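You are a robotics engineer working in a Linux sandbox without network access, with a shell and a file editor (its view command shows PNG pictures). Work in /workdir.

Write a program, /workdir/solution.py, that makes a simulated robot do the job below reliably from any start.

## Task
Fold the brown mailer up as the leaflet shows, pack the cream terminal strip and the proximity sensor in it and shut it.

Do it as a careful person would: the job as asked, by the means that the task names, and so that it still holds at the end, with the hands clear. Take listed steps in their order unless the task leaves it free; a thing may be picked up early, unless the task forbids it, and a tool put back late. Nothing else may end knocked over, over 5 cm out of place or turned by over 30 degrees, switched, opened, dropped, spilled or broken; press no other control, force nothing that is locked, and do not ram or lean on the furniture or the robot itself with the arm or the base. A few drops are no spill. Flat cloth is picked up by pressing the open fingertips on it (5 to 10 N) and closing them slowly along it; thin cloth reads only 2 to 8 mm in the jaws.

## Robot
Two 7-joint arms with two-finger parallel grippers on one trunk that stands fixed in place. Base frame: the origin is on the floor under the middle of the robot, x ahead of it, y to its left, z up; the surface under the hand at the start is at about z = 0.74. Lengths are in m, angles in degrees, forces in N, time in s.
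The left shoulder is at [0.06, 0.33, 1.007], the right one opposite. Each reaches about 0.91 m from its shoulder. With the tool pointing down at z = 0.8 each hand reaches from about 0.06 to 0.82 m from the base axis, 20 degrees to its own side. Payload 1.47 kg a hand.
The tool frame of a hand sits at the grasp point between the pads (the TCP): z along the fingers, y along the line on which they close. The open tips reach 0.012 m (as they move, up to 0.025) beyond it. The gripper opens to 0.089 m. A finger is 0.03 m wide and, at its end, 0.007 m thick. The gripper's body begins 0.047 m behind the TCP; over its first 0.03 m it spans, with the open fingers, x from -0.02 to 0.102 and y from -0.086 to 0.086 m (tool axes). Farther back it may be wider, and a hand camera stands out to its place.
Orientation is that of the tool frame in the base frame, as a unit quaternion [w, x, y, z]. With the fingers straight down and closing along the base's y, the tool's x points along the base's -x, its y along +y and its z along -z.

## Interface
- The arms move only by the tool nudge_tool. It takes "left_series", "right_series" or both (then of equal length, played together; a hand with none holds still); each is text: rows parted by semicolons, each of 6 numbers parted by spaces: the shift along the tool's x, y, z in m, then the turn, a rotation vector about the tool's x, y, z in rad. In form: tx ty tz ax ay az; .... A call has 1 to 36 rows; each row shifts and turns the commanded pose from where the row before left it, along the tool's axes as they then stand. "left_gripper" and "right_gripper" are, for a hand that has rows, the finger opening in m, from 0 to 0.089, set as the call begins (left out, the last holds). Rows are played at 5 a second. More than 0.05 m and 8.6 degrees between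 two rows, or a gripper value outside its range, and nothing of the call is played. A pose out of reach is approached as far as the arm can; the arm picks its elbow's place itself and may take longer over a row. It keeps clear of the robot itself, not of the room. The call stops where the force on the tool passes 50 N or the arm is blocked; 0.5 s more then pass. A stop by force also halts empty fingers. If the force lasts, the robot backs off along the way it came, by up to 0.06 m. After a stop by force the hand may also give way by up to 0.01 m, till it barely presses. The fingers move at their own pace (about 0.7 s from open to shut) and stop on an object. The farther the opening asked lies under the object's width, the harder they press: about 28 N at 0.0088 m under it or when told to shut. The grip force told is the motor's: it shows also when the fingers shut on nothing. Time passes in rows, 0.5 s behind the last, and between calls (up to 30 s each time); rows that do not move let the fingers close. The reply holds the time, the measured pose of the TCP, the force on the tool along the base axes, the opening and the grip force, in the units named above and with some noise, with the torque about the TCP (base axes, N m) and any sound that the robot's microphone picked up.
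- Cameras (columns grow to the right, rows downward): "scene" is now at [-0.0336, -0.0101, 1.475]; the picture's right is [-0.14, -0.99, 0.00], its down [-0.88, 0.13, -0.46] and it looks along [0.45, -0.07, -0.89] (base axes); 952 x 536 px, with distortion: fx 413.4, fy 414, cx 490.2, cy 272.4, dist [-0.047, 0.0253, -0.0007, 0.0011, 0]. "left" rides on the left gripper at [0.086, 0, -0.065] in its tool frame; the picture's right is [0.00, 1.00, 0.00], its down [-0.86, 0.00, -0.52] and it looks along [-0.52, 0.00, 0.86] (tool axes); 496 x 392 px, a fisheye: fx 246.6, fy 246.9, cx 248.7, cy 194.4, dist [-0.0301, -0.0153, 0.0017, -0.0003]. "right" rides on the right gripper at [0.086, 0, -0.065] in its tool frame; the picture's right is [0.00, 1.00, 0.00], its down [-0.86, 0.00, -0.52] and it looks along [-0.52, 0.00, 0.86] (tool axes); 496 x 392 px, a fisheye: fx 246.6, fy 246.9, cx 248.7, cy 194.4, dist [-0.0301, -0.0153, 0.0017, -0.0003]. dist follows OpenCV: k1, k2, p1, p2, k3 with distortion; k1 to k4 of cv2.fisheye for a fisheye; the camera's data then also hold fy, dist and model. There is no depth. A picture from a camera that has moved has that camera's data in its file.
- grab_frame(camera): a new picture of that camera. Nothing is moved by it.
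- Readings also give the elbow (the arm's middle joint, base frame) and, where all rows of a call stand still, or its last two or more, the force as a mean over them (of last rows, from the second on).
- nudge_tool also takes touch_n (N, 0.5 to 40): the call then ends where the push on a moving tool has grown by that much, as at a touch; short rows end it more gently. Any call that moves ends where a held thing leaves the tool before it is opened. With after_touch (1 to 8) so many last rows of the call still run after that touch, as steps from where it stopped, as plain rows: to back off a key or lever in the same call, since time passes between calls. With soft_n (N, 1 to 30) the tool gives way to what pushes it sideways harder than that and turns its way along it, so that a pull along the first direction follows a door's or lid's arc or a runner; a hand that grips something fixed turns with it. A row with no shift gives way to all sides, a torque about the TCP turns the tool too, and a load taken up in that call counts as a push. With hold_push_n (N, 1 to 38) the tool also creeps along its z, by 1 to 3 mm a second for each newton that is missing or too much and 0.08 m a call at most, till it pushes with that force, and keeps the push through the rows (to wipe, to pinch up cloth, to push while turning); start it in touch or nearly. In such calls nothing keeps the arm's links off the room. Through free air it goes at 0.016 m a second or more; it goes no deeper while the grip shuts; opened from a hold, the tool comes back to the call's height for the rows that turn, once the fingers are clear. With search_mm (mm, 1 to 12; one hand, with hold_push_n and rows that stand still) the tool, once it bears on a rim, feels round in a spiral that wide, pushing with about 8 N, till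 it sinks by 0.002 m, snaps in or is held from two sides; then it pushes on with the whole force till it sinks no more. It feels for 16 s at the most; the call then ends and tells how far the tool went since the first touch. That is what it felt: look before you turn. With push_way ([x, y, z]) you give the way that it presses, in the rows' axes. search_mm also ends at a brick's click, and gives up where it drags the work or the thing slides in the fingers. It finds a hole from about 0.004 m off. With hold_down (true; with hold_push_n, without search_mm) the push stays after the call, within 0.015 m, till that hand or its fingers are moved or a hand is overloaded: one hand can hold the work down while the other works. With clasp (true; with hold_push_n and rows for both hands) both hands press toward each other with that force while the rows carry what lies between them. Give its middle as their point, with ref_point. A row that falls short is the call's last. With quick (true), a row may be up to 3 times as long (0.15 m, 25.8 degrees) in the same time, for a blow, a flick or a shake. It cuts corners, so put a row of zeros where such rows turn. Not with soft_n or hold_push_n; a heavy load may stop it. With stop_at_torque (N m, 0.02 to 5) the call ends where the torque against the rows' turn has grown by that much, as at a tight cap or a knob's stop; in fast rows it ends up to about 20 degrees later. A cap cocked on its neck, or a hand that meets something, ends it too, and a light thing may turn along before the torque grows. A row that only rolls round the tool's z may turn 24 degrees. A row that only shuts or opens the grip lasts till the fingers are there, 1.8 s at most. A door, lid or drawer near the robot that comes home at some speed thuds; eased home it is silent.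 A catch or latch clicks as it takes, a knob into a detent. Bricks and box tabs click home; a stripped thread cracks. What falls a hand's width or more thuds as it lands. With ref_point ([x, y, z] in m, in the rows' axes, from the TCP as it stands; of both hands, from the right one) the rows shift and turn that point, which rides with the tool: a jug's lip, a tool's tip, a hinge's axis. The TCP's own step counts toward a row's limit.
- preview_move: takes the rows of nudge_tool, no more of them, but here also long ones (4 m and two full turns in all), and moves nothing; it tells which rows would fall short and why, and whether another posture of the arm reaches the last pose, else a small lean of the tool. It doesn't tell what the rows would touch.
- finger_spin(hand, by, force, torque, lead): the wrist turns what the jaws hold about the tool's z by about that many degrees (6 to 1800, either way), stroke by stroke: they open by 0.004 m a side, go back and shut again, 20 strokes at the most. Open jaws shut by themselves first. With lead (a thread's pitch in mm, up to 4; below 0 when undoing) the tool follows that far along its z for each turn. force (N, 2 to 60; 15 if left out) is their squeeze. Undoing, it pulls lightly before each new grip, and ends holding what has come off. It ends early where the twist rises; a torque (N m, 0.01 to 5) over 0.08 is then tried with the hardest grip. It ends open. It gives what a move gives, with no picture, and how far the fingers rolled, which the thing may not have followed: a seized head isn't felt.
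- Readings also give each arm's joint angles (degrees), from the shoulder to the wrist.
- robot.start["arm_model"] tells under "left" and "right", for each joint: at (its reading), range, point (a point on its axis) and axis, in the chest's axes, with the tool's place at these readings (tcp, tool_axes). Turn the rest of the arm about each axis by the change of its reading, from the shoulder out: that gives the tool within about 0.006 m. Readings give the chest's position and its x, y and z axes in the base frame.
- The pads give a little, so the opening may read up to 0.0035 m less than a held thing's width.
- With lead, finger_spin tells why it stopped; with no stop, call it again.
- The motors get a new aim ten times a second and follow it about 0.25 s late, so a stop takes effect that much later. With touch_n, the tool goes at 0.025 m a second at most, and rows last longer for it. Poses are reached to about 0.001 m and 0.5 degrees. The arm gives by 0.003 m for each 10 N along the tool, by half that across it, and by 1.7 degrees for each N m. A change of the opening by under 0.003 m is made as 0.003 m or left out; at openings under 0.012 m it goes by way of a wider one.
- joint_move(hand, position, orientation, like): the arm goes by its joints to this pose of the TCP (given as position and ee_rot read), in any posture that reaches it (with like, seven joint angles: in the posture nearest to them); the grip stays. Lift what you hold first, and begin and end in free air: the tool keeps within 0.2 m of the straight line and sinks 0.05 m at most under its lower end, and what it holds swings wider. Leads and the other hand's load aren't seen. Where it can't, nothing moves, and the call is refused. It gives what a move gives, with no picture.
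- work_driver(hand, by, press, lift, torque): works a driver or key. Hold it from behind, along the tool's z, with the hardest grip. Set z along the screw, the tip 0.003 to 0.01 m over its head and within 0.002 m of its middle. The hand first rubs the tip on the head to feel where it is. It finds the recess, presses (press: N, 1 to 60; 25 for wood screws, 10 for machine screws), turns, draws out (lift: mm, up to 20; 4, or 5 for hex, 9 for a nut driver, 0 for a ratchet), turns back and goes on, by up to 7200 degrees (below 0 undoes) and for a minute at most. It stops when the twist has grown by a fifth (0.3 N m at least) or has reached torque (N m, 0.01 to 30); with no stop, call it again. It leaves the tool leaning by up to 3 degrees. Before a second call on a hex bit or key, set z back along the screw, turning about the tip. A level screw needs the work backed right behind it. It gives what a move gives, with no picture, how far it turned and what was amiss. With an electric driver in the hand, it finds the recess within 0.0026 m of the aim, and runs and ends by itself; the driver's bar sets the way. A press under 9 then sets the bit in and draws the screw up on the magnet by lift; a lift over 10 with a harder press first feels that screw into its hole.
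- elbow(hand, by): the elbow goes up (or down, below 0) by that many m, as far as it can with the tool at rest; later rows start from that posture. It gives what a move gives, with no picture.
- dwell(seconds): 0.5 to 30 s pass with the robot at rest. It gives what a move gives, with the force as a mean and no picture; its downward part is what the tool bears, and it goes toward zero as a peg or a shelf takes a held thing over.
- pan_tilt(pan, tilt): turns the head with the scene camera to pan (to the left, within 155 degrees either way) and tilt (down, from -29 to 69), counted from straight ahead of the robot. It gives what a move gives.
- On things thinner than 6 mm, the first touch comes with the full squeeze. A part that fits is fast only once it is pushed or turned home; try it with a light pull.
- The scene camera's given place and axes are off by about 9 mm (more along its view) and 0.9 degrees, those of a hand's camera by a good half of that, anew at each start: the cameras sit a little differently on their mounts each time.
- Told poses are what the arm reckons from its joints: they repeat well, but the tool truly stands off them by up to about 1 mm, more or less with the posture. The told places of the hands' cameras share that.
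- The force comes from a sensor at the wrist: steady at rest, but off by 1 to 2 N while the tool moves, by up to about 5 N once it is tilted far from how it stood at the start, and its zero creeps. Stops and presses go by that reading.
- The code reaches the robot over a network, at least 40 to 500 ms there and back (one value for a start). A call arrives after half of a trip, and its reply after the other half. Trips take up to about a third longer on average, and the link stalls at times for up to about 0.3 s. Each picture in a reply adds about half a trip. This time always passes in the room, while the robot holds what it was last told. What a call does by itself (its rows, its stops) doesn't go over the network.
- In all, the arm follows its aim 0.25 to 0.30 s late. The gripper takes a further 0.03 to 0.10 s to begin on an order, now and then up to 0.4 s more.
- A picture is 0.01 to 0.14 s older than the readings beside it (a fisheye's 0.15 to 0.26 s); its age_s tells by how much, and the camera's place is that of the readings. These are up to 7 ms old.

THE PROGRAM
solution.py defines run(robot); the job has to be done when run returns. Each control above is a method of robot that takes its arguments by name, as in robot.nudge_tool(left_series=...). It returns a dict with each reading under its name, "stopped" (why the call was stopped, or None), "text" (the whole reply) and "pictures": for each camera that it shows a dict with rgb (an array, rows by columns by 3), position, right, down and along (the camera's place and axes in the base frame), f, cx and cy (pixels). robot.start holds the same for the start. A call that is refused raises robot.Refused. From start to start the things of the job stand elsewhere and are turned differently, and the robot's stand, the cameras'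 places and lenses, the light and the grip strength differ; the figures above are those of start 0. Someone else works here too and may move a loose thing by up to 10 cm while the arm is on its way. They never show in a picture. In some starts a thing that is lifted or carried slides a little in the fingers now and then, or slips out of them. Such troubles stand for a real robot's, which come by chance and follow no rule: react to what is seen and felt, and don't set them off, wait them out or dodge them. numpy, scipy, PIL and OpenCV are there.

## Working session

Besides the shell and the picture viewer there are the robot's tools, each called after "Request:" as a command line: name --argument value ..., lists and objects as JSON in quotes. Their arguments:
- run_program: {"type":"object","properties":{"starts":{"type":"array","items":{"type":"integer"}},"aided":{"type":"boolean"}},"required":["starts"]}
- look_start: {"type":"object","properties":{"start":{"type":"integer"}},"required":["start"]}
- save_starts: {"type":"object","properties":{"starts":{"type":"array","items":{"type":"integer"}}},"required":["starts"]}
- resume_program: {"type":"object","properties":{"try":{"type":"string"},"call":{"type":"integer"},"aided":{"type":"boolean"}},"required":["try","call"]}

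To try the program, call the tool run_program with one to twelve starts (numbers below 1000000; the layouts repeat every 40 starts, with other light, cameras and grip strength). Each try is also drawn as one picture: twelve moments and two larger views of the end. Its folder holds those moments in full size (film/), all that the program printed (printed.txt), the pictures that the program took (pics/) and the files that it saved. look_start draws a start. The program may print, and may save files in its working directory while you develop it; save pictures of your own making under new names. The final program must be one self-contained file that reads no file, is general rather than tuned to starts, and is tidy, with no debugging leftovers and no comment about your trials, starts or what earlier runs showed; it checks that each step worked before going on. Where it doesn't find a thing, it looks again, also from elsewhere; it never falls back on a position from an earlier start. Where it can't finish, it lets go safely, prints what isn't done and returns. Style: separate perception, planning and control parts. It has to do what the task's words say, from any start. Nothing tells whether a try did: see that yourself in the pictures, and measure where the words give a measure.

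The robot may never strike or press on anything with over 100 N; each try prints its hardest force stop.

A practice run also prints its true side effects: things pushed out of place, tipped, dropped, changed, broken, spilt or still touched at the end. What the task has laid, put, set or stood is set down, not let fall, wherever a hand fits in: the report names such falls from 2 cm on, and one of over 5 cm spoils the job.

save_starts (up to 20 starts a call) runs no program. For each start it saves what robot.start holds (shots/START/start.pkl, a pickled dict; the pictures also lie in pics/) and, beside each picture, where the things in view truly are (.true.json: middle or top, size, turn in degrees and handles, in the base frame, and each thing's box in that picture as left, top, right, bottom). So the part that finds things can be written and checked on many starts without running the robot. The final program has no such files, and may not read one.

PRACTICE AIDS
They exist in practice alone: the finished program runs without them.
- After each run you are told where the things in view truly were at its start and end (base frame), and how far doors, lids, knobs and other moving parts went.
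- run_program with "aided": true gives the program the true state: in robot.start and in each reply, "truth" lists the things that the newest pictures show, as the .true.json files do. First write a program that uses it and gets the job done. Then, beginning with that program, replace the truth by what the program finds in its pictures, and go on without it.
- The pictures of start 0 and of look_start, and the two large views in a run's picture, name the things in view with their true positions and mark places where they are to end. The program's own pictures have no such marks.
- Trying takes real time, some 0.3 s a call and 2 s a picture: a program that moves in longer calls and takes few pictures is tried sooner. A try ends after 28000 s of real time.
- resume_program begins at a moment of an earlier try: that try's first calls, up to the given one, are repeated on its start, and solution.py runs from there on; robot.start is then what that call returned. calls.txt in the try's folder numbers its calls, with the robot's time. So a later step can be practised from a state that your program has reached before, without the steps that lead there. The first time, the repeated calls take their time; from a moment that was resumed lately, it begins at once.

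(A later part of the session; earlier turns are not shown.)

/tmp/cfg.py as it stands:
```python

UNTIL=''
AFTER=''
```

```bash
cd /workdir; ls; wc -l src/*; cat dev/b.sh; ls runs | tail -20
```

```text
__pycache__
dev
pics
runs
shots
solution.py
src
start0
v
  108 src/a_geometry.py
  104 src/b_mailer.py
  328 src/c_perception.py
  354 src/d_ways.py
  200 src/e_postures.py
  132 src/f_control.py
  610 src/g_job.py
 1836 total
#!/bin/bash
# b.sh final | b.sh [until] [run after]
cd /workdir
if [ "$1" = final ]; then cat src/[a-z]_*.py > solution.py; else
python3 - "$@" <<'PY' > /tmp/cfg.py
import sys,pickle,base64
a=sys.argv[1:]+['']*3
print('\nUNTIL=%r\nAFTER=%r'%(a[0],a[2]))
if a[2]:
    model,st=pickle.load(open('runs/%s/states.pkl'%a[1],'rb'))
    print('STATE=%r'%base64.b64encode(pickle.dumps((model,st[a[2]])))); print('resume at call',st[a[2]][0],file=sys.stderr)
PY
cat src/[a-z]_*.py /tmp/cfg.py dev/hook.py > solution.py; fi
python3 -m py_compile solution.py
049_start51
049_start52
049_start54
050_start49
051_start49
052_start49
053_start44
054_start49
055_start55
055_start57
055_start58
055_start59
055_start61
055_start62
055_start63
055_start64
055_start66
055_start67
055_start68
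055_start69
```

```bash
cd /workdir; cat src/g_job.py
```

```text
# ======================================================================================
# The job
# ======================================================================================

TRIES = 3
SET_TIME = 12
WORST_COST = 40
SHUT = 85


def holds_card(opening):
    return CARD - 1.6 < opening < CARD + 2.5


def holds_doubled_card(opening):
    return 2 * CARD - 1 < opening < 2 * CARD + 6


def holds(part, opening):
    return part.height - 7 < opening < part.width + 4


class Job:
    """The steps of the leaflet, each checked before the next begins."""

    def __init__(self, robot):
        self.rig, self.sight, self.planner = Rig(robot), Sight(), Planner(robot.start)
        self.mailer = self.table = self.holder = self.carrier = None
        self.loose, self.packed = (), {}

    # ---- Looking

    def look(self, camera):
        if camera != "scene":
            self.rig.wait(0.5)
        return self.sight.view(camera, self.rig.picture(camera))

    def find_mailer(self, hands=()):
        """Looks where the mailer is now and how far its loose creases are bent; gives how far it has moved."""
        sight, before = self.sight, self.mailer
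        views = [self.look(camera) for camera in ("scene", *(NAME[side] for side in hands))]
        mailer = sight.fit(views, before, creases=self.loose)
        if sight.agreement(views[0], mailer) < 0.85:
            rough = sight.search(views[0], sight.search(views[0], before, range(-48, 49, 6)), range(-6, 7, 3))
            anew = sight.fit(views, rough, creases=self.loose)
            mailer = max(mailer, anew, key=lambda guess: sight.agreement(views[0], guess))
        if sight.agreement(views[0], mailer) < 0.6:
            raise Failed("the mailer is not seen in the shape that it should have")
        self.mailer = mailer
        distance, angle = gap(before.frame, mailer.frame)
        return distance + 2 * angle

    def expect(self, folds):
        self.mailer = self.mailer.folded(folds)

    # ---- Going out and coming home

    def options(self, side, ways, frame, others=None, beside=None):
        """A hand's options; beside are the ways of the other hand, if that is to work while this one holds."""
        joints, other = self.rig.joints(side), self.rig.joints(-side)
        options = self.planner.options(side, ways, frame, joints, {None: other, **(others or {})})
        return self.planner.making_room(side, options, beside, frame, other) if beside else options

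    def swing(self, side, joints):
        """Changes an arm's posture, in stages so short that the tool strays little."""
        start = self.rig.joints(side)
        poses, postures, _ = self.planner.stages(side, start, joints[None], 1 + int(abs(joints - start)[:6].max() / 70))
        for pose, posture in zip(poses[1:], postures[1:]):
            self.rig.swing(side, pose, posture)

    def set_out(self, side, ways, opening, frame=None, **planning):
        """Chooses a way and swings the arm, at home, into the posture for it."""
        frame = self.mailer.frame if frame is None else frame
        trouble = "no posture suits its way"
        for option in self.options(side, ways, frame, **planning)[:4]:
            if option.cost < WORST_COST:
                try:
                    self.swing(side, option.at_home)
                except Failed as failure:
                    trouble = failure
                    continue
                self.rig.grip(side, opening)
                return Trip(self.rig, side, option.way, frame)
        raise Failed(f"the {NAME[side]} hand cannot set out: {trouble}")

    def go_home(self, side):
        self.rig.settle(side)
        self.rig.move(side, [self.planner.home(side, self.rig.pose(side)[:3, :3])], step=40, turn_step=8)

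    def let_go(self, trip, opening=None):
        if opening:
            trip.grip(opening)
        self.rig.settle(trip.side)
        trip.go("leave")
        self.go_home(trip.side)

    def better_hand(self, working, holding):
        """The hand that had better work while the other holds; both kinds of ways are made for a given side."""
        frame = self.mailer.frame
        return min(NAME, key=lambda side: least_cost(self.options(-side, holding(-side), frame, beside=working(side))))

    def approach(self, side, make_ways, opening, beside):
        """Brings a hand up to the loose mailer, and starts afresh if that has been moved meanwhile."""
        for _ in range(TRIES):
            trip = self.set_out(side, make_ways(), opening, beside=beside())
            self.rig.move(side, trip.poses("approach")[:1], step=35)
            if self.find_mailer() < 12:
                trip.frame = self.mailer.frame
                trip.go("approach")
                return trip
            self.go_home(side)
            self.find_mailer()
        raise Failed("the mailer does not lie still")

    def hold_down(self, side, make_ways, force, leeway, beside):
        for _ in range(TRIES):
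            trip = self.approach(side, make_ways, 0, beside)
            height = trip.touch("touch", 3)
            if height is not None and height < 11:
                self.rig.press_down(side, force)
                if self.find_mailer() < leeway:
                    return trip
            self.let_go(trip)
            self.find_mailer()
        raise Failed(f"the {NAME[side]} hand does not get the mailer under its fingers")

    def pinch(self, side, make_ways, opening, beside):
        for _ in range(TRIES):
            trip = self.approach(side, make_ways, opening, beside)
            if holds_card(trip.grip(0)):
                trip.go("set", step=10, turn_step=3)
                return trip
            self.let_go(trip, opening)
            self.find_mailer()
        raise Failed(f"the {NAME[side]} hand does not get the card between its fingers")

    def pinch_front(self, side, beside):
        trip = self.pinch(side, lambda: ways_to_pinch_front(side, self.mailer.folds["front"]), 36, beside)
        self.expect({"front": 89.5})
        self.find_mailer()
        return trip

    # ---- The steps

    def survey(self):
        """Finds the blank and, from several sides, how the cameras sit."""
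        rig, sight = self.rig, self.sight
        for side in NAME:
            pose = rig.pose(side)
            rig.move(side, [shifted(pose, (0, 0, max(0, TABLE_Z + 300 - pose[2, 3])))], FULL_OPENING)
            self.go_home(side)
        for pan, tilt in ((0, 58), (-25, 55), (25, 55), (0, 40)):
            rig.call("pan_tilt", pan=pan, tilt=tilt)
            view = self.look("scene")
            self.mailer = sight.fit([view], sight.search(view, Mailer(450, 0, 0), range(-75, 76, 3)), 30)
            if sight.agreement(view, self.mailer) > 0.6:
                break
        else:
            raise Failed("the blank is not found")
        self.planner.middle = self.mailer.y
        self.planner.room = sight.survey_table(view, self.mailer).ends
        for side in NAME:
            self.go_home(side)

        for _ in range(TRIES):
            views, middle = [self.look("scene")], pose_of((min(self.mailer.x + 20, 520), self.mailer.y, TABLE_Z))
            for side in NAME:
                trip = self.set_out(side, ways_to_survey(side), FULL_OPENING, middle)
                for leg in trip.way:
                    trip.go(leg, step=45, turn_step=8)
                    views.append(self.look(NAME[side]))
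                self.go_home(side)
            views.append(self.look("scene"))
            mailer = sight.fit(views, self.mailer, 30, calibrate=True, reaches=(24, 12, 6, 3, 2))
            if min(sight.agreement(view, mailer) for view in views) > 0.85:
                self.mailer, self.table = mailer, sight.survey_table(views[-1], mailer)
                return
            sight.mounts = Sight().mounts
            self.find_mailer()
        raise Failed("the pictures of the blank do not agree")

    def lift_front_edge(self, trip):
        """Rubs the front edge up with one fingertip, which presses toward the held back crease."""
        rig, side = self.rig, trip.side
        trip.go("approach", grip=LIFT_OPENING)
        rig.wait(0.5)
        zero = rig.force(side)
        height = trip.touch("touch", 2)
        if height is None or height > 12:
            return False
        frame, trip.frame = trip.frame, shifted(trip.frame, (0, 0, height - 2 * CARD))

        def rub(poses, tilt, force):
            way = frame[:3, :3] @ ry(tilt) @ (1, 0, 0)
            rig.push(side, poses, max(1, force - zero @ way), way)

        for _ in range(TRIES):
            trip.go("seat", step=4)
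            seated = rig.pose(side)[2, 3]
            rub([rig.aims[side]] * 5, 0, 5.5)
            rides_up = rig.pose(side)[2, 3] > seated + 0.5
            if not rides_up:
                break
            rig.settle(side)
            trip.frame = shifted(trip.frame, (0, 0, -0.6))
        for low, high in zip(LIFT_ANGLES, LIFT_ANGLES[1:]):
            rub(trip.poses(f"lift {high}"), (low + high) / 2 + 4, 5)
        rub(trip.poses("lower"), (LIFT_ANGLES[-1] + LIFT_RETURN) / 2 + 2, 3)
        rig.settle(side)
        trip.go("free")
        trip.frame = frame
        return True

    def raise_front_wall(self):
        rig, goal = self.rig, choose_work_place(self.table, self.mailer)

        def lifts(side):
            return ways_to_lift(side, np.linalg.solve(self.mailer.frame, goal.frame))

        side = self.better_hand(lifts, ways_to_hold_back_wall)
        parked = rig.joints(-side)
        for _ in range(TRIES):
            holder = self.hold_down(-side, lambda: ways_to_hold_back_wall(-side), 25, 6, lambda: lifts(side))
            trip = self.set_out(side, lifts(side), LIFT_OPENING, others={UNHELD: parked})
            if self.lift_front_edge(trip):
                trip.go("scoop", grip=SCOOP_OPENING, step=15)
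                trip.go("pinch", step=6, turn_step=3)
                if holds_card(trip.grip(0)):
                    break
                trip.grip(SCOOP_OPENING)
            rig.move(side, [shifted(rig.aims[side], (0, 0, 60))])
            self.go_home(side)
            self.let_go(holder)
            self.find_mailer()
        else:
            raise Failed("the front edge does not come up")
        rig.wait(SET_TIME)
        trip.go("rock")
        self.let_go(holder)
        trip.go(UNHELD)
        trip.go("drag", step=10, turn_step=3)
        trip.go("bend")
        rig.wait(SET_TIME)
        trip.go("ease")
        self.planner.middle = goal.y
        self.let_go(trip, 30)
        self.go_home(-side)
        self.mailer, self.loose = goal.folded({"front": 85, "back": 40}), ("back",)
        self.find_mailer([side])

    def raise_back_wall(self):
        def bends(side):
            return ways_to_bend_back_wall(side, self.mailer.folds["back"])

        side = self.better_hand(bends, ways_to_hold_outer_wall)
        holder = self.hold_down(-side, lambda: ways_to_hold_outer_wall(-side), 20, 14, lambda: bends(side))
        for _ in range(TRIES):
            trip = self.set_out(side, bends(side), 0)
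            trip.go("approach")
            trip.go("raise", step=10)
            trip.go("bend")
            self.rig.wait(SET_TIME)
            trip.go("ease", step=12)
            self.let_go(trip)
            self.expect({"back": 80})
            self.find_mailer([side])
            if self.mailer.folds["back"] > 62:
                self.let_go(holder)
                return
        raise Failed("the back wall does not stay up")

    def fold_ear(self, trip, wall):
        """Overbends an ear and tells whether it was felt to push back."""
        rig, side = self.rig, trip.side
        rig.move(side, trip.poses(f"bend {wall}")[:1], step=30)
        trip.go(f"bend {wall}", step=12)
        rig.wait(SET_TIME)
        bent = rig.force(side)
        trip.go(f"ease {wall}")
        rig.wait(1)
        return 0.4 < np.linalg.norm(bent - rig.force(side)) < 8

    def fold_ears(self, side):
        """Folds in the two ears on one side while the other hand holds the front wall; gives that hold."""
        holder = self.pinch_front(-side, lambda: ways_to_fold_ears(side, self.mailer.folds))
        walls = ["back", "front"]
        for _ in range(TRIES):
            trip = self.set_out(side, ways_to_fold_ears(side, self.mailer.folds), 0)
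            walls = [wall for wall in walls if not self.fold_ear(trip, wall)]
            self.go_home(side)
            self.expect({f"{NAME[side]} {wall} ear": 83 for wall in ("back", "front") if wall not in walls})
            self.find_mailer()
            if not walls:
                return holder
        raise Failed(f"the {NAME[side]} {walls[0]} ear does not fold")

    def roll_in(self, side, holder):
        """Raises a side wall, rolls its inner wall in and presses it; tells whether its tabs clicked home."""
        rig, level, clicks = self.rig, self.rig.aims[holder.side], self.rig.clicks
        trip = self.set_out(side, ways_to_roll_in(side), 0)

        def tip_mailer(angles):
            pose = np.linalg.solve(trip.frame, level)
            rig.move(holder.side, [trip.frame @ rolled(holder.side, pose, angle) for angle in angles])

        tip_mailer(span(0, TIPPED, 1.5))
        trip.go("approach", step=30)
        trip.go("under", step=10)
        tip_mailer(span(TIPPED, 0, 1.5))
        trip.go("raise", step=8)
        rig.move(side, trip.poses("over")[:1], ROLL_IN[0][0])
        trip.go("over", step=6)
        rig.wait(SET_TIME)
        for (opening, *_), pose in zip(ROLL_IN, trip.poses("roll")):
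            rig.move(side, [pose], opening, step=4)
        for _ in range(2 * TRIES):
            trip.grip(18)
            if trip.grip(0) < 3 * CARD + 0.8 or rig.clicks > clicks:
                break
        trip.grip(22)
        rig.move(side, trip.poses("clear")[:1])
        trip.go("clear", grip=0)
        trip.touch("press", 20)
        self.let_go(trip)
        return rig.clicks > clicks

    def lock_side_wall(self, side, holder):
        name = NAME[side]
        if not any(self.roll_in(side, holder) for _ in range(TRIES)):
            raise Failed(f"the {name} side wall does not click home")
        self.expect({f"{name} outer": 90, f"{name} top": 85, f"{name} inner": 94, "front": 89, "back": 90,
                     f"{name} front ear": 90, f"{name} back ear": 90})

    def fold_sides(self):
        near = LEFT if self.mailer.y >= 0 else RIGHT
        self.let_go(self.fold_ears(-near), 36)
        self.expect({"front": 85})
        former = self.fold_ears(near)
        holder = self.pinch(near, lambda: ways_to_pinch_tuck(near, self.mailer.folds["back"]), 70,
                            lambda: ways_to_roll_in(-near))
        self.let_go(former, 36)
        self.expect({"front": 85, "back": 91})
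        self.find_mailer()
        self.lock_side_wall(-near, holder)
        self.let_go(holder, 50)
        self.loose = ("lid",)
        holder = self.pinch_front(-near, lambda: ways_to_roll_in(near))
        self.lock_side_wall(near, holder)
        self.let_go(holder, 36)
        self.find_mailer()

    def overview(self):
        """The head's view, and the tints of the table where the arms do not hide it."""
        view = self.look("scene")
        return view, self.sight.tints_past(view, np.vstack([self.planner.balls(side, self.rig.joints(side)) for side in NAME]))

    def find_part(self, part, earlier):
        """Looks for a part on the table, first with the head, which saw the tints earlier there, then with the hands."""
        sight, (view, tints) = self.sight, self.overview()
        likely = newly_grey(tints, earlier) * (WITHIN_REACH.points(0)[..., 0] > self.table.edge)
        foot = sight.part_on_table(view, part, self.mailer, WITHIN_REACH, likely)
        for side in (part.side, -part.side):
            if foot is None:
                trip = self.set_out(side, ways_to_scan(side), FULL_OPENING)
                for leg in trip.way:
                    if foot is None:
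                        trip.go(leg, step=40)
                        around = Plan.around(self.rig.pose(side)[:, 3], 340, 2.0)
                        foot = sight.part_on_table(self.look(NAME[side]), part, self.mailer, around)
                self.go_home(side)
        if foot is None:
            raise Failed(f"the {part.name} is not found")
        return foot

    def reach_for(self, part, foot):
        """Brings the better hand over a part and, if that lies on the table, looks at it again from there.

        Gives the trip that the hand is on, or None if the part is no longer near where it was.
        """
        frame, inside = self.mailer.frame, part in self.packed
        opening = part.width + (11 if inside else 28)

        def ways(side, place, foot):
            return ways_to_pack(side, part, np.linalg.solve(frame, foot), opening, place, self.mailer.folds)

        def cost(side, place):
            return least_cost(self.options(side, ways(side, place, foot), frame)) + 8 * (place is None)

        side, place = min(product(NAME, (place_for(part, self.packed), None)), key=lambda choice: cost(*choice))
        trip = self.set_out(side, ways(side, place, foot), opening)
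        trip.go("hover", step=30)
        if inside:
            return trip
        plan, aim_now = Plan.around(foot[:, 3], 120, 1.0), self.rig.aims[side]
        likely = within(plan.points(0), foot, part.length / 2 + 20, part.width / 2 + 15)
        foot = self.sight.part_on_table(self.look(NAME[side]), part, self.mailer, plan, likely)
        for way in [] if foot is None else ways(side, place, foot):
            if sum(gap(frame @ way["hover"][-1], aim_now)) < 45:
                return Trip(self.rig, side, way, frame)
        self.withdraw(side)
        return None

    def withdraw(self, side):
        """Takes a hand straight up to above the lid, and home."""
        pose = self.rig.pose(side)
        self.rig.settle(side)
        self.rig.move(side, [shifted(pose, (0, 0, max(0, TABLE_Z + 270 - pose[2, 3])))])
        self.go_home(side)

    def carry(self, part, side, poses):
        """Carries a part through poses and tells whether it is still held."""
        self.rig.play(side, densify(self.rig.aims[side], poses, 14, 6))
        return holds(part, self.rig.opening(side))

    def release(self, side):
        self.rig.grip(side, min(self.rig.opening(side) + 9, FULL_OPENING))
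        self.carrier = None

    def lay_in(self, part, trip):
        """Takes a part and sets it down in the mailer; tells whether it got there without being lost.

        A part that sits askew in the jaws, or does not go in, is put aside.
        """
        rig, side = self.rig, trip.side
        over, grasp = trip.poses("take")
        rig.move(side, trip.poses("hover")[-1:])
        rig.touch(side, [over, grasp], 6, step=5)
        if gap(rig.pose(side), grasp)[0] > 8 or not holds(part, trip.grip(0)):
            return False
        self.carrier = side
        if not self.carry(part, side, trip.poses("lift", "bring")):
            return False
        self.find_mailer()
        overhang = self.sight.overhang(self.look(NAME[side]), rig.pose(side) @ np.linalg.inv(grasp_of(part)))
        offset = 0 if overhang is None else overhang - part.length / 2
        trip.frame = self.mailer.frame
        if "carry" in trip.way and abs(offset) < 18:
            trip.frame = self.mailer.frame @ pose_of((offset, 0, 0))
            if not self.carry(part, side, trip.poses("carry")):
                return False
            height = trip.touch("lower", 3)
            if not holds(part, rig.opening(side)):
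                return False
            if height is None or height < 35:
                self.release(side)
                trip.go("leave", step=12)
                return True
            self.carry(part, side, trip.poses("carry"))
        if self.carry(part, side, trip.poses("put aside")[:1]):
            trip.touch("put aside", 3)
        return False

    def look_inside(self, side, parts):
        self.find_mailer()
        self.set_out(side, ways_to_look_inside(side), FULL_OPENING).go("view", step=40)
        self.packed = self.sight.parts_in_mailer(self.look(NAME[side]), parts, self.mailer)
        self.go_home(side)

    def pack_part(self, part, earlier):
        """Packs a part. If it falls into the mailer, or lies in the way there, it is taken up and laid anew."""
        for _ in range(2 * TRIES):
            self.find_mailer()
            inside = part in self.packed
            trip = self.reach_for(part, self.mailer.frame @ self.packed[part] if inside else self.find_part(part, earlier))
            if trip:
                laid = self.lay_in(part, trip)
                if not laid:
                    self.release(trip.side)
                self.withdraw(trip.side)
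                self.look_inside(trip.side, PARTS[:PARTS.index(part) + 1])
                if (laid or inside) and part in self.packed and lies_clear(part, self.packed[part]):
                    return
        raise Failed(f"the {part.name} does not get into the mailer")

    def pack(self):
        _, earlier = self.overview()
        for part in PARTS:
            self.pack_part(part, earlier)

    def fold_wing(self, side):
        """Folds a wing against the lid and keeps it squeezed there."""
        rig = self.rig
        for _ in range(TRIES):
            trip = self.set_out(side, ways_to_fold_wing(side), WING_OPENING)
            rig.move(side, trip.poses("bend")[:1], step=30)
            trip.go("bend", step=12)
            for (opening, _), pose in zip(WING_SQUEEZE, trip.poses("squeeze")):
                rig.move(side, [pose], opening, step=5)
            if holds_doubled_card(trip.grip(0)):
                self.expect({f"{NAME[side]} wing": 170})
                return trip
            self.let_go(trip, WING_OPENING)
            self.find_mailer()
        raise Failed(f"the {NAME[side]} wing does not fold")

    def hold_wall_top(self, side):
        return self.hold_down(side, lambda: ways_to_hold_wall_top(side), 12, 6, lambda: ways_to_lower_lid(-side))

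    def leave_wing(self, trip):
        self.let_go(trip, 24)
        self.expect({f"{NAME[trip.side]} wing": 103})

    def fold_flaps(self):
        """Folds the wings and the tuck; one hand always keeps the mailer in its place."""
        self.find_mailer()
        near = self.better_hand(ways_to_lower_lid, ways_to_hold_wall_top)
        tuck = self.pinch(near, lambda: ways_to_fold_tuck(near, self.mailer.folds), 44, lambda: ways_to_fold_wing(-near))
        self.expect({**UPRIGHT, "lid": 0})
        self.find_mailer()
        first = self.fold_wing(-near)
        tuck.go("bend")
        self.rig.wait(SET_TIME)
        if not holds_card(self.rig.opening(near)):
            raise Failed("the tuck has slipped from the fingers")
        tuck.go("ease")
        self.let_go(tuck, 30)
        self.expect({"tuck": 70})
        self.find_mailer()
        second = self.fold_wing(near)
        self.leave_wing(first)
        self.holder = self.hold_wall_top(-near)
        self.leave_wing(second)

    def lower_lid(self, side):
        """Lowers the lid with the tuck bent in; an arm that gets stuck on the way begins again on another."""
        for leans in (STRADDLE_LEANS, STRADDLE_LEANS[1:2], STRADDLE_LEANS[::2]):
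            self.find_mailer()
            trip = self.set_out(side, ways_to_lower_lid(side, max(0, self.mailer.folds["lid"] - 4), leans), STRADDLE_OPENING)
            trip.go("approach")
            trip.go("bend", step=8)
            with suppress(Failed):
                trip.go("lower", step=8)
                return trip
            trip.grip(STRADDLE_OPENING + 20)
            self.withdraw(side)
            self.expect({"lid": 30})
        raise Failed("the lid does not come down")

    def tuck_in(self, holder):
        """Gets the tuck inside, and the hand that held the mailer takes the lid over. Gives that hand's trip."""
        rig, side = self.rig, -holder.side
        trip = self.lower_lid(side)
        presser = Trip(rig, -side, ways_to_press_lid(-side)[0], trip.frame)
        rig.settle(-side)
        rig.move(-side, [shifted(rig.aims[-side], (0, 0, 15))])
        presser.go("approach")
        presser.go("take over", step=4)
        self.let_go(trip, STRADDLE_OPENING + 12)
        return presser

    def measure_lid(self):
        """Looks at the lid from both sides and gives how far it is down."""
        self.find_mailer()
        for side in NAME:
            self.set_out(side, ways_to_look_at_lid(side), FULL_OPENING).go("view", step=40)
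        for _ in range(2):
            self.find_mailer(NAME)
        for side in NAME:
            self.go_home(side)
        return self.mailer.folds["lid"]

    def shut(self):
        side = self.holder.side
        presser = self.tuck_in(self.holder)
        for force in (10, 16, 22):
            presser.touch("press", force)
            self.rig.wait(SET_TIME)
            self.let_go(presser)
            self.expect({"lid": 86, "tuck": 92, "left wing": 95, "right wing": 95})
            lid = self.measure_lid()
            if lid > SHUT:
                return
            if lid < TUCKED_IN - 8:
                presser = self.tuck_in(self.hold_wall_top(side))
            else:
                presser = self.set_out(side, ways_to_press_lid(side), 0)
                presser.go("approach")
                presser.go("take over", step=4)
        self.let_go(presser)
        raise Failed("the lid does not stay shut")

    def give_up(self):
        """Sets down what is carried, lets go and takes both hands clear."""
        rig = self.rig
        for side in NAME:
            with suppress(Failed):
                rig.settle(side)
                if side == self.carrier:
                    rig.touch(side, [shifted(rig.aims[side], (0, 0, TABLE_Z + 25 - rig.aims[side][2, 3]))], 3)
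                rig.grip(side, min(rig.opening(side) + 20, FULL_OPENING))
                if rig.aims[side][2, 3] < TABLE_Z + 270:
                    rig.move(side, [rig.aims[side] @ pose_of((0, 0, -50))])
                self.withdraw(side)


def run(robot):
    job = Job(robot)
    steps = [("find the blank", job.survey), ("fold the front wall up", job.raise_front_wall),
             ("fold the back wall up", job.raise_back_wall), ("fold the ears and the side walls in", job.fold_sides),
             ("pack the parts", job.pack), ("fold the wings and the tuck", job.fold_flaps), ("shut the lid", job.shut)]
    for number, (_, step) in enumerate(steps):
        try:
            step()
        except Failed as failure:
            job.give_up()
            print(f"Stopped: {failure}. Not done: {'; '.join(what for what, _ in steps[number:])}.")
            return
    print("The mailer is folded, packed and shut.")
```

```bash
cd /workdir; cat src/b_mailer.py; grep -n "^def \|^[A-Z_, ]* = " src/d_ways.py
```

```text
# ======================================================================================
# The mailer
# ======================================================================================

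CARD = 3.0
HALF_DEPTH, HALF_WIDTH = 56.5, 93.3
BACK_HEIGHT, SIDE_HEIGHT = 62.8, 67.0
EAR_Y, WING_Y = 90.0, 82.0
FRONT_EDGE, TUCK_CREASE, TUCK_EDGE = 117.4, 229.0, 284.7


def cutting_plan():
    """Each panel of the flat blank: its parent, a point and the axis of its crease, its outline."""
    def mirrored(half):
        return half + [(x, -y) for x, y in reversed(half)]

    lid_x = HALF_DEPTH + BACK_HEIGHT
    front = [(-HALF_DEPTH, EAR_Y), (-FRONT_EDGE, EAR_Y), (-FRONT_EDGE, 10), (-FRONT_EDGE + 7, 7), (-FRONT_EDGE + 10, 1)]
    tuck = [(TUCK_CREASE, 76.7), (262, 76.7), (273, 73.5), (281, 65), (TUCK_EDGE, 53)]
    ear = [(59.5, EAR_Y), (59.5, 141), (100.5, 141), (113.8, 117.3), (116.2, EAR_Y)]
    wing = [(122, WING_Y), (124, 90), (128, 99), (135.5, 109), (148, 120.5), (168, 134.7), (202.5, 134.7), (220.5, WING_Y)]
    inner = [(52.5, 163.2), (49.3, 222.7), (39, 222.7), (37, 226), (21, 226), (19, 222.7)]
    plan = {
        "floor": (None, None, None, mirrored([(-HALF_DEPTH, HALF_WIDTH), (HALF_DEPTH, HALF_WIDTH)])),
        "front": ("floor", (-HALF_DEPTH, 0), (0, 1), mirrored(front)),
        "back": ("floor", (HALF_DEPTH, 0), (0, -1), mirrored([(HALF_DEPTH, EAR_Y), (lid_x, EAR_Y)])),
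        "lid": ("back", (lid_x, 0), (0, -1), mirrored([(lid_x, WING_Y), (TUCK_CREASE, WING_Y)])),
        "tuck": ("lid", (TUCK_CREASE, 0), (0, -1), mirrored(tuck)),
    }
    for side, name in NAME.items():
        for part, parent, outline in (
                ("front ear", "front", [(-x, y) for x, y in ear]),
                ("back ear", "back", ear),
                ("wing", "lid", wing),
                ("outer", "floor", [(-56.3, HALF_WIDTH), (-56.3, 156.3), (56.3, 156.3), (56.3, HALF_WIDTH)]),
                ("top", name + " outer", [(-53, 156.3), (-53, 163.2), (53, 163.2), (53, 156.3)]),
                ("inner", name + " top", inner + [(-x, y) for x, y in reversed(inner)])):
            crease = (0, side * outline[0][1])
            plan[f"{name} {part}"] = (parent, crease, (side, 0), [(x, side * y) for x, y in outline])
    return plan


PANELS = cutting_plan()
RIMS = {name: resample(panel[3], 5.0) for name, panel in PANELS.items()}


def panel_poses(folds):
    """Where each panel of the flat blank gets to, in the mailer's frame, with the creases so bent."""
    poses = {"floor": np.eye(4)}
    for name, (parent, point, axis, _) in PANELS.items():
        if parent:
            poses[name] = poses[parent] @ about(np.array([*point, CARD / 2]), turn((*axis, 0), folds.get(name, 0)))
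    return poses


@dataclass(frozen=True)
class Mailer:
    """Where the mailer lies and how far each of its creases is bent."""
    x: float
    y: float
    yaw: float
    folds: dict = field(default_factory=dict)

    @property
    def frame(self):
        return pose_of((self.x, self.y, TABLE_Z), rz(self.yaw))

    def folded(self, folds):
        return replace(self, folds={**self.folds, **folds})

    def rims(self, heights=(0, CARD)):
        """The outline of each panel, at these depths in the card, as loops of points."""
        frame = self.frame
        return [apply(frame @ pose, np.c_[RIMS[name], np.full(len(RIMS[name]), height)])
                for name, pose in panel_poses(self.folds).items() for height in heights]


# ======================================================================================
# The parts
# ======================================================================================

@dataclass(frozen=True)
class Part:
    """A part to be packed: its size, where along it to grip, its side of the mailer, and how it looks.

    The looks are stretches along the part, each with its two ends, its width and its tint.
    """
    name: str
    length: float
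    width: float
    height: float
    grip_at: float
    side: int
    looks: tuple

    def corners(self, foot):
        return apply(foot, [(x * self.length / 2, y * self.width / 2, 0) for x in (-1, 1) for y in (-1, 1)])


PARTS = (Part("terminal strip", 88, 30, 16, 0, LEFT, ((-44, 44, 32, 0.11),)),
         Part("proximity sensor", 71, 28, 24, -6, RIGHT,
              ((-35, -28, 18, 0.4), (-28, 19, 20, 0.1), (19, 26, 15, 0.3), (26, 36, 12, 0.09))))
9:NEAR, OUTWARD, FAR, INWARD = 0, -90, 180, 90
10:NEAR_JAW = np.array([-1, 0, 0])
11:FINGER_END = np.array([(x, y, z) for x in (-15, 15) for y, z in ((0, 0), (4, 0), (7, -4))], float)
12:BACK_CREASE = np.array([HALF_DEPTH, 0, CARD / 2])
13:UPRIGHT = {"front": 90, "back": 90}
14:OVERBEND = 144
15:FULL_OPENING = 88.0
18:def aim(side, camera, lean=0.0, pitch=0.0):
23:def finger_length(opening):
28:def tips_at(point, rotation, opening=0.0, jaw=(0, 0, 0)):
34:def pushing(panel, spot, folds, rotation, opening=0.0):
43:def pinching(panel, spot, folds, rotation):
49:def ways_to_survey(side):
55:def way_to_press(point, rotation):
63:def ways_to_hold_back_wall(side):
67:def ways_to_hold_outer_wall(side):
71:def ways_to_hold_wall_top(side):
75:LIFT_OPENING, SCOOP_OPENING = 60, 70
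76:LIFT_ANGLES = (0, 10, 24, 38, 52)
77:LIFT_RETURN, RAISED = 36, 88
78:DRAWN_BACK = (-25, 0, 0)
79:UNHELD = "lay"
82:def front_edge(tilt):
87:def front_pinch(side, camera, tilt, wall, lean=15):
93:def way_to_drag(side, camera, goal):
105:def ways_to_lift(side, goal):
137:def ways_to_bend_back_wall(side, rest):
160:def ways_to_pinch_front(side, wall):
167:def ways_to_pinch_tuck(side, wall):
178:def ways_to_fold_ears(side, folds):
193:def rolled(side, pose, angle):
198:TIPPED = 13
200:OVER_THE_WALL = ((142, 98, 50), (97, 110, 42), (68, 104, 34), (50, 88, 27), (42, 68, 20))
201:ROLL_IN = ((60, 41, 52, 18), (55, 44, 46, 15), (49, 48, 40, 12), (42, 54, 33, 9), (35, 61, 27.5, 6),
205:def ways_to_roll_in(side):
225:def ways_to_scan(side):
230:def fouls(pose, opening, points):
239:def lies_clear(part, foot):
245:def place_for(part, packed):
255:def grasp_of(part):
260:def ways_to_pack(side, part, foot, opening, place, folds):
288:def ways_to_look_inside(side):
292:WING_OPENING = 56
293:WING_SQUEEZE = ((36, 50), (20, 52), (0, 55))
296:def ways_to_fold_wing(side):
311:def ways_to_fold_tuck(side, folds):
320:STRADDLE_OPENING, TUCKED_IN = 50, 69
321:STRADDLE_LEANS = (0, -13, 15)
324:def ways_to_lower_lid(side, start=0, leans=STRADDLE_LEANS):
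341:def ways_to_press_lid(side):
353:def ways_to_look_at_lid(side):
```

```bash
cd /workdir; cat src/c_perception.py
```

```text
# ======================================================================================
# Perception
# ======================================================================================

CARD_TINT, GREY_TINT, TABLE_TINT = 0.18, 0.12, 0.065
MOUNT_ERROR = {"scene": (6.0, 0.6), "left": (3.5, 0.35), "right": (3.5, 0.35)}


class View:
    """One picture with the camera that took it. Its tint is zero for the blue table and grows toward brown."""

    def __init__(self, camera, picture):
        self.camera = camera
        self.lens = {key: picture[key] for key in ("f", "fy", "cx", "cy", "dist", "model")}
        self.told = pose_of(1000 * np.asarray(picture["position"]),
                            np.column_stack([picture["right"], picture["down"], picture["along"]]))
        self.rgb = cv2.GaussianBlur(np.asarray(picture["rgb"], np.float32), (0, 0), 0.7)
        self.warmth = self.rgb[..., 0] - self.rgb[..., 2]
        self.tint = self.warmth / (self.rgb.sum(axis=2) + 12)

    def table(self):
        """Where the picture shows the table, in the light or in the shade."""
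        blue, light = self.tint < TABLE_TINT, self.rgb[..., 2]
        return blue & (light > 0.45 * np.median(light[blue])) if blue.any() else blue

    def place(self, mount):
        """The camera's pose once the error of its mount (shift, turn) is put right."""
        return self.told @ pose_of(mount[:3], Rotation.from_rotvec(np.radians(mount[3:6])).as_matrix())

    def project(self, points, mount):
        """Pixels of points; those outside the lens's field go far off the picture."""
        pose, k = self.place(mount), self.lens["dist"]
        x, y, z = np.moveaxis((points - pose[:3, 3]) @ pose[:3, :3], -1, 0)
        radius = np.hypot(x, y) + 1e-9
        angle = np.arctan2(radius, z)
        if self.lens["model"] == "fisheye":
            a2 = np.minimum(angle, 1.4) ** 2
            scale = angle * (1 + a2 * (k[0] + a2 * (k[1] + a2 * (k[2] + a2 * k[3])))) / radius
            u, v = x * scale, y * scale
        else:
            a, b = np.array([x, y]) * np.tan(np.minimum(angle, 1.1)) / radius
            r2 = a * a + b * b
            scale = 1 + r2 * (k[0] + r2 * (k[1] + r2 * k[4]))
            u = a * scale + 2 * k[2] * a * b + k[3] * (r2 + 2 * a * a)
            v = b * scale + k[2] * (r2 + 2 * b * b) + 2 * k[3] * a * b
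        return np.stack([u * self.lens["f"] + self.lens["cx"], v * self.lens["fy"] + self.lens["cy"]], axis=-1)


def sample(image, pixels):
    """An image's values at a two-dimensional array of pixels, zero off the image."""
    return cv2.remap(image, pixels.astype(np.float32), None, cv2.INTER_LINEAR)


@dataclass(frozen=True)
class Plan:
    """A level grid over the table, to see pictures from above."""
    x: float
    y: float
    rows: int
    columns: int
    cell: float

    @classmethod
    def around(cls, point, reach, cell):
        count = 2 * int(reach / cell) + 1
        return cls(point[0] - count // 2 * cell, point[1] - count // 2 * cell, count, count, cell)

    def points(self, height):
        rows, columns = np.mgrid[:self.rows, :self.columns]
        return np.dstack([*self.place(rows, columns), np.full(rows.shape, TABLE_Z + height)])

    def place(self, row, column):
        return self.x + row * self.cell, self.y + column * self.cell

    def pixels(self, points):
        return ((np.asarray(points)[..., :2] - (self.x, self.y)) / self.cell)[..., ::-1]


WORKSPACE = Plan(0, -760, 270, 380, 4.0)
WITHIN_REACH = Plan(130, -720, 280, 576, 2.5)


def fill(shape, loops, zoom=1):
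    mask = np.zeros((shape[0] * zoom, shape[1] * zoom), np.uint8)
    for loop in loops:
        cv2.fillPoly(mask, [np.round(16 * (zoom * (loop + 0.5) - 0.5)).astype(np.int32)], 1, shift=4)
    return mask


def disc(radius):
    return cv2.getStructuringElement(cv2.MORPH_ELLIPSE, (2 * radius + 1,) * 2)


def greyness(tint):
    return np.exp(-((tint - GREY_TINT) / 0.05) ** 2)


def detail(image):
    """An image without its smooth shading."""
    return image - cv2.GaussianBlur(image, (0, 0), 7)


def newly_grey(tints, earlier):
    """Where something grey has come to lie on the bare table, or on something of a warm colour."""
    return cv2.dilate(((greyness(tints) > 0.6) & (greyness(earlier) < 0.1)).astype(np.uint8), disc(2))


def match_part(image, plan, part, least, seen=np.asarray, ground=0.0):
    """The pose in which a part, on a ground of that tint, best fits an image on a plan; None if the score is too low.

    The image holds tints, or what the function seen makes of them. The best possible score is 1.
    """
    half = int(round((part.length / 2 + 14) / plan.cell))
    x, y = np.mgrid[-half:half + 1, -half:half + 1] * plan.cell
    image = image.astype(np.float32)

    def match(yaw):
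        c, s = cos_sin(yaw)
        along, across = c * x + s * y, abs(c * y - s * x)
        tints = np.full(x.shape, ground, np.float32)
        for first, last, width, tint in part.looks:
            tints[(first <= along) & (along < last) & (across < width / 2)] = tint
        template = cv2.GaussianBlur(seen(tints), (0, 0), 1.5 / plan.cell)
        near = ((abs(along) < part.length / 2 + 12) & (across < part.width / 2 + 12)).astype(np.float32)
        template = (template - template[near > 0].mean()) * near
        sums, squares, products = (cv2.filter2D(values, -1, kernel)[half:-half, half:-half]
                                   for values, kernel in ((image, near), (image ** 2, near), (image, template)))
        _, score, _, (column, row) = cv2.minMaxLoc(2 * products / (squares - sums ** 2 / near.sum() + (template ** 2).sum()))
        return score, yaw, plan.place(row + half, column + half)

    rough = max(match(yaw) for yaw in range(0, 360, 10))[1]
    score, yaw, place = max(match(yaw) for yaw in rough + np.arange(-7.5, 8, 1.5))
    return pose_of((*place, TABLE_Z), rz(yaw)) if score > least else None


@dataclass(frozen=True)
class Table:
    """The table's near edge, its two ends, and points on the low and the tall things that lie on it."""
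    edge: float
    ends: tuple
    low: np.ndarray
    tall: np.ndarray


class Sight:
    """Finds things against the table, and learns from the mailer's outline how the cameras sit."""

    def __init__(self):
        self.mounts = {camera: np.zeros(7) for camera in MOUNT_ERROR}
        self.casts = {}

    def view(self, camera, picture):
        """A camera's first picture has to show some of the table: it tells that camera's colour cast."""
        view = View(camera, picture)
        if camera not in self.casts:
            light = view.rgb.sum(axis=2)
            self.casts[camera] = np.percentile(cv2.blur(view.tint, (5, 5))[light > 0.6 * np.median(light)], 3)
        view.tint -= self.casts[camera]
        return view

    def from_above(self, view, image, plan=WORKSPACE, height=CARD):
        return sample(image, view.project(plan.points(height), self.mounts[view.camera]))

    def shadow(self, view, mailer, plan):
        """The part of the table that the mailer hides from a camera."""
        eye = view.place(self.mounts[view.camera])[:3, 3]
        loops = [eye + (rim - eye) * (eye[2] - TABLE_Z) / np.maximum(eye[2] - rim[:, 2:], 20) for rim in mailer.rims((0,))]
        return fill((plan.rows, plan.columns), [plan.pixels(loop) for loop in loops])

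    def search(self, view, mailer, turns):
        """The mailer's rough place anywhere on the table, folded as given and turned by one of these angles."""
        half, cell = 110, WORKSPACE.cell
        evidence = self.from_above(view, (view.tint > CARD_TINT).astype(np.float32) - view.table())
        evidence = cv2.copyMakeBorder(evidence, half, half, half, half, cv2.BORDER_CONSTANT)
        patch = Plan.around((mailer.x, mailer.y), half * cell, cell)
        found = []
        for yaw in mailer.yaw + np.asarray(turns):
            inside = self.shadow(view, replace(mailer, yaw=yaw), patch)
            template = (2.0 * inside - cv2.dilate(inside, disc(5))).astype(np.float32)
            _, score, _, (column, row) = cv2.minMaxLoc(cv2.matchTemplate(evidence, template, cv2.TM_CCORR))
            found.append((score / abs(template).sum(), *WORKSPACE.place(row, column), yaw))
        return Mailer(*max(found)[1:], mailer.folds)

    def agreement(self, view, mailer):
        """Of what is seen along the mailer's outline, the share that is card inside and table outside."""
        inside = fill(view.tint.shape, [view.project(rim, self.mounts[view.camera]) for rim in mailer.rims()])
        inside = cv2.morphologyEx(inside, cv2.MORPH_CLOSE, disc(2))
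        inner = cv2.erode(inside, disc(2)) > cv2.erode(inside, disc(5))
        outer = cv2.dilate(inside, disc(5)) > cv2.dilate(inside, disc(2))
        card, table = view.tint > CARD_TINT, view.table()
        right, wrong = card[inner].sum() + table[outer].sum(), table[inner].sum() + card[outer].sum()
        return right / max(right + wrong, 0.3 * (inner.sum() + outer.sum()), 1)

    def bare_table(self, view):
        """Two masks over the workspace: where the bare table is seen, and the table's whole top."""
        light = self.from_above(view, view.rgb[..., 2], height=0)
        bare = (self.from_above(view, view.tint, height=0) < TABLE_TINT) & (light > 0)
        lit = (bare & (light > 0.7 * np.median(light[bare]))).astype(np.uint8)
        _, labels, stats, _ = cv2.connectedComponentsWithStats(cv2.morphologyEx(lit, cv2.MORPH_OPEN, disc(6)))
        areas = stats[1:, cv2.CC_STAT_AREA]
        if not len(areas):
            raise Failed("the table is not in sight")
        large = np.isin(labels, 1 + np.flatnonzero(areas > areas.max() / 8))
        return bare, fill(bare.shape, [cv2.convexHull(cv2.findNonZero(large.astype(np.uint8)))[:, 0]])

    def survey_table(self, view, mailer):
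        bare, top = self.bare_table(view)
        things = (cv2.erode(top, disc(3)) > bare) & ~cv2.dilate(self.shadow(view, mailer, WORKSPACE), disc(3)).astype(bool)
        things = cv2.morphologyEx(things.astype(np.uint8), cv2.MORPH_OPEN, np.ones((2, 2)))
        _, labels, stats, _ = cv2.connectedComponentsWithStats(things)
        tall = stats[labels, cv2.CC_STAT_AREA] * WORKSPACE.cell ** 2 > 5000
        x, y = WORKSPACE.place(*np.nonzero(top))
        return Table(x[abs(y - mailer.y) < 150].min(), (y.min(), y.max()),
                     *(np.column_stack(WORKSPACE.place(*np.nonzero(things & kind))) for kind in (~tall, tall)))

    def tints_past(self, view, balls):
        """The tints of the table within reach, left blank where one of the balls (x, y, z, radius) is in the way."""
        eye = view.place(self.mounts[view.camera])[:3, 3]
        rays = WITHIN_REACH.points(10) - eye
        rays /= np.linalg.norm(rays, axis=2, keepdims=True)
        middles = balls[:, :3] - eye
        hidden = ((middles ** 2).sum(axis=1) - (rays @ middles.T) ** 2 < (balls[:, 3] + 45) ** 2).any(axis=2)
        return np.where(hidden, np.nan, self.from_above(view, cv2.blur(view.tint, (3, 3)), WITHIN_REACH, 10))

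    def part_on_table(self, view, part, mailer, plan, likely=None):
        """The pose of a part's foot on the table, or None.

        On the bare table its tints tell it. Close to other things its grey has to do, but only where it is likely.
        """
        tint = self.from_above(view, np.minimum(view.tint, 0.45), plan, part.height / 2)
        tint[cv2.dilate(self.shadow(view, mailer, plan), disc(int(6 / plan.cell))) > 0] = 0
        foot = match_part(tint, plan, part, 0.78)
        if foot is None and likely is not None:
            return match_part(greyness(tint) * likely, plan, part, 0.5, greyness)
        return foot

    def parts_in_mailer(self, view, parts, mailer):
        """The poses, in the mailer's frame, of those of the parts that are seen in it from above.

        Card in the shade is as grey as they are, so the tints are first put right for the light.
        """
        plan = Plan.around((mailer.x, mailer.y), 150, 1.0)
        points, found = plan.points(0), {}
        free = within(points, mailer.frame, HALF_DEPTH + 1, WING_Y)
        tints = cv2.GaussianBlur(np.minimum(view.tint, 0.45) - 0.15 * np.log(view.rgb.sum(axis=2) + 12), (0, 0), 0.7)
        for part in parts:
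            image = detail(self.from_above(view, tints, plan, CARD + 0.7 * part.height)) * free
            foot = match_part(image, plan, part, 0.5, detail, 0.21)
            if foot is not None:
                free &= ~within(points, foot, part.length / 2 + 5, part.width / 2 + 5)
                found[part] = shifted(np.linalg.solve(mailer.frame, foot), (0, 0, CARD))
        return found

    def overhang(self, view, grip):
        """How far a held part reaches from the pose grip toward the camera, or None if the table is not behind it."""
        reach, across = np.mgrid[70:5:-0.5, -3:4]
        points = apply(grip, np.dstack([-reach, across, np.full(reach.shape, 2)]))
        tint = sample(view.tint, view.project(points, self.mounts[view.camera]))
        first = np.argmax(tint.mean(axis=1) > TABLE_TINT)
        return reach[first, 0] if first > 4 else None

    def match_outline(self, view, mailer, reach):
        """Pairs points of the mailer's outline with the nearest step from card to table in a picture.

        Gives the points' numbers, the pixels found and the outward normals there.
        """
        loops = [view.project(rim, self.mounts[view.camera]) for rim in mailer.rims()]
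        zoom = 3
        mask = cv2.morphologyEx(fill(view.tint.shape, loops, zoom), cv2.MORPH_CLOSE, disc(2 * zoom)).astype(np.float32)
        pixels = np.vstack(loops)
        along = np.vstack([np.roll(loop, -1, axis=0) - np.roll(loop, 1, axis=0) for loop in loops])
        normals = along[:, ::-1] * (1, -1) / (np.linalg.norm(along, axis=1, keepdims=True) + 1e-9)

        def beside(offsets):
            return pixels[:, None] + normals[:, None] * np.asarray(offsets)[:, None]

        covered = sample(mask, zoom * (beside([-4, -2, -0.6, 0.6, 2, 4]) + 0.5) - 0.5) > 0.5
        outward = covered[:, 1:3].all(axis=1) & ~covered[:, 3:].any(axis=1)
        inward = covered[:, 3:5].all(axis=1) & ~covered[:, :3].any(axis=1)
        in_picture = ((pixels > 4) & (pixels < np.array(view.tint.shape[::-1]) - 5)).all(axis=1)
        normals[inward] *= -1
        numbers = np.flatnonzero((outward | inward) & in_picture)
        pixels, normals = pixels[numbers], normals[numbers]
        if not len(numbers):
            return numbers, pixels, normals

        offsets = np.arange(-reach - 3, reach + 3.1, 0.5)
        tint, warmth = sample(view.tint, beside(offsets)), sample(view.warmth, beside(offsets))
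        before, after = slice(0, -11), slice(11, None)
        middle = (warmth[:, before] + warmth[:, after]) / 2
        first, second = warmth[:, 5:-6] - middle, warmth[:, 6:-5] - middle
        steps = (tint[:, before] > CARD_TINT) & (tint[:, after] < TABLE_TINT) & (first >= 0) & (second < 0)
        places = offsets[5:-6] + 0.5 * first / np.maximum(first - second, 1e-6)
        nearest = np.where(steps, abs(places), np.inf).argmin(axis=1)
        rows = np.arange(len(numbers))
        found = steps[rows, nearest]
        hits = pixels + normals * places[rows, nearest][:, None]
        return numbers[found], hits[found], normals[found]

    def fit(self, views, mailer, slack=10.0, creases=(), calibrate=False, reaches=(16, 8, 4, 2)):
        """Fits the mailer's place, the named creases and, if asked, the cameras' mounts to pictures."""
        cameras = sorted({view.camera for view in views}) if calibrate else []
        bends = [mailer.folds.get(name, 0) for name in creases]
        prior = np.r_[mailer.x, mailer.y, mailer.yaw, bends, np.zeros(7 * len(cameras))]
        spread = np.concatenate([[slack, slack, slack / 2], np.full(len(creases), 10.0)]
                                + [np.r_[np.repeat(MOUNT_ERROR[camera], 3), 0.5] for camera in cameras])

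        def unpack(values):
            mounts = dict(zip(cameras, values[3 + len(creases):].reshape(-1, 7)))
            return Mailer(*values[:3], {**mailer.folds, **dict(zip(creases, values[3:]))}), {**self.mounts, **mounts}

        def misses(values, matches):
            guess, mounts = unpack(values)
            points = np.vstack(guess.rims())
            return [((view.project(points[numbers], mounts[view.camera]) - hits) * normals).sum(axis=1) + mounts[view.camera][6]
                    for view, (numbers, hits, normals) in zip(views, matches)]

        values = prior.copy()
        for reach in reaches:
            matches = [self.match_outline(view, unpack(values)[0], reach) for view in views]
            for _ in range(3):
                weights = 0.5 / np.sqrt(1 + (np.concatenate(misses(values, matches)) / (reach / 4)) ** 2)
                values = least_squares(lambda v: np.r_[weights * np.concatenate(misses(v, matches)), (v - prior) / spread],
                                       values, method="lm", x_scale=spread, max_nfev=2 * len(values) + 4).x
            self.mounts = unpack(values)[1]
        return unpack(values)[0]
```

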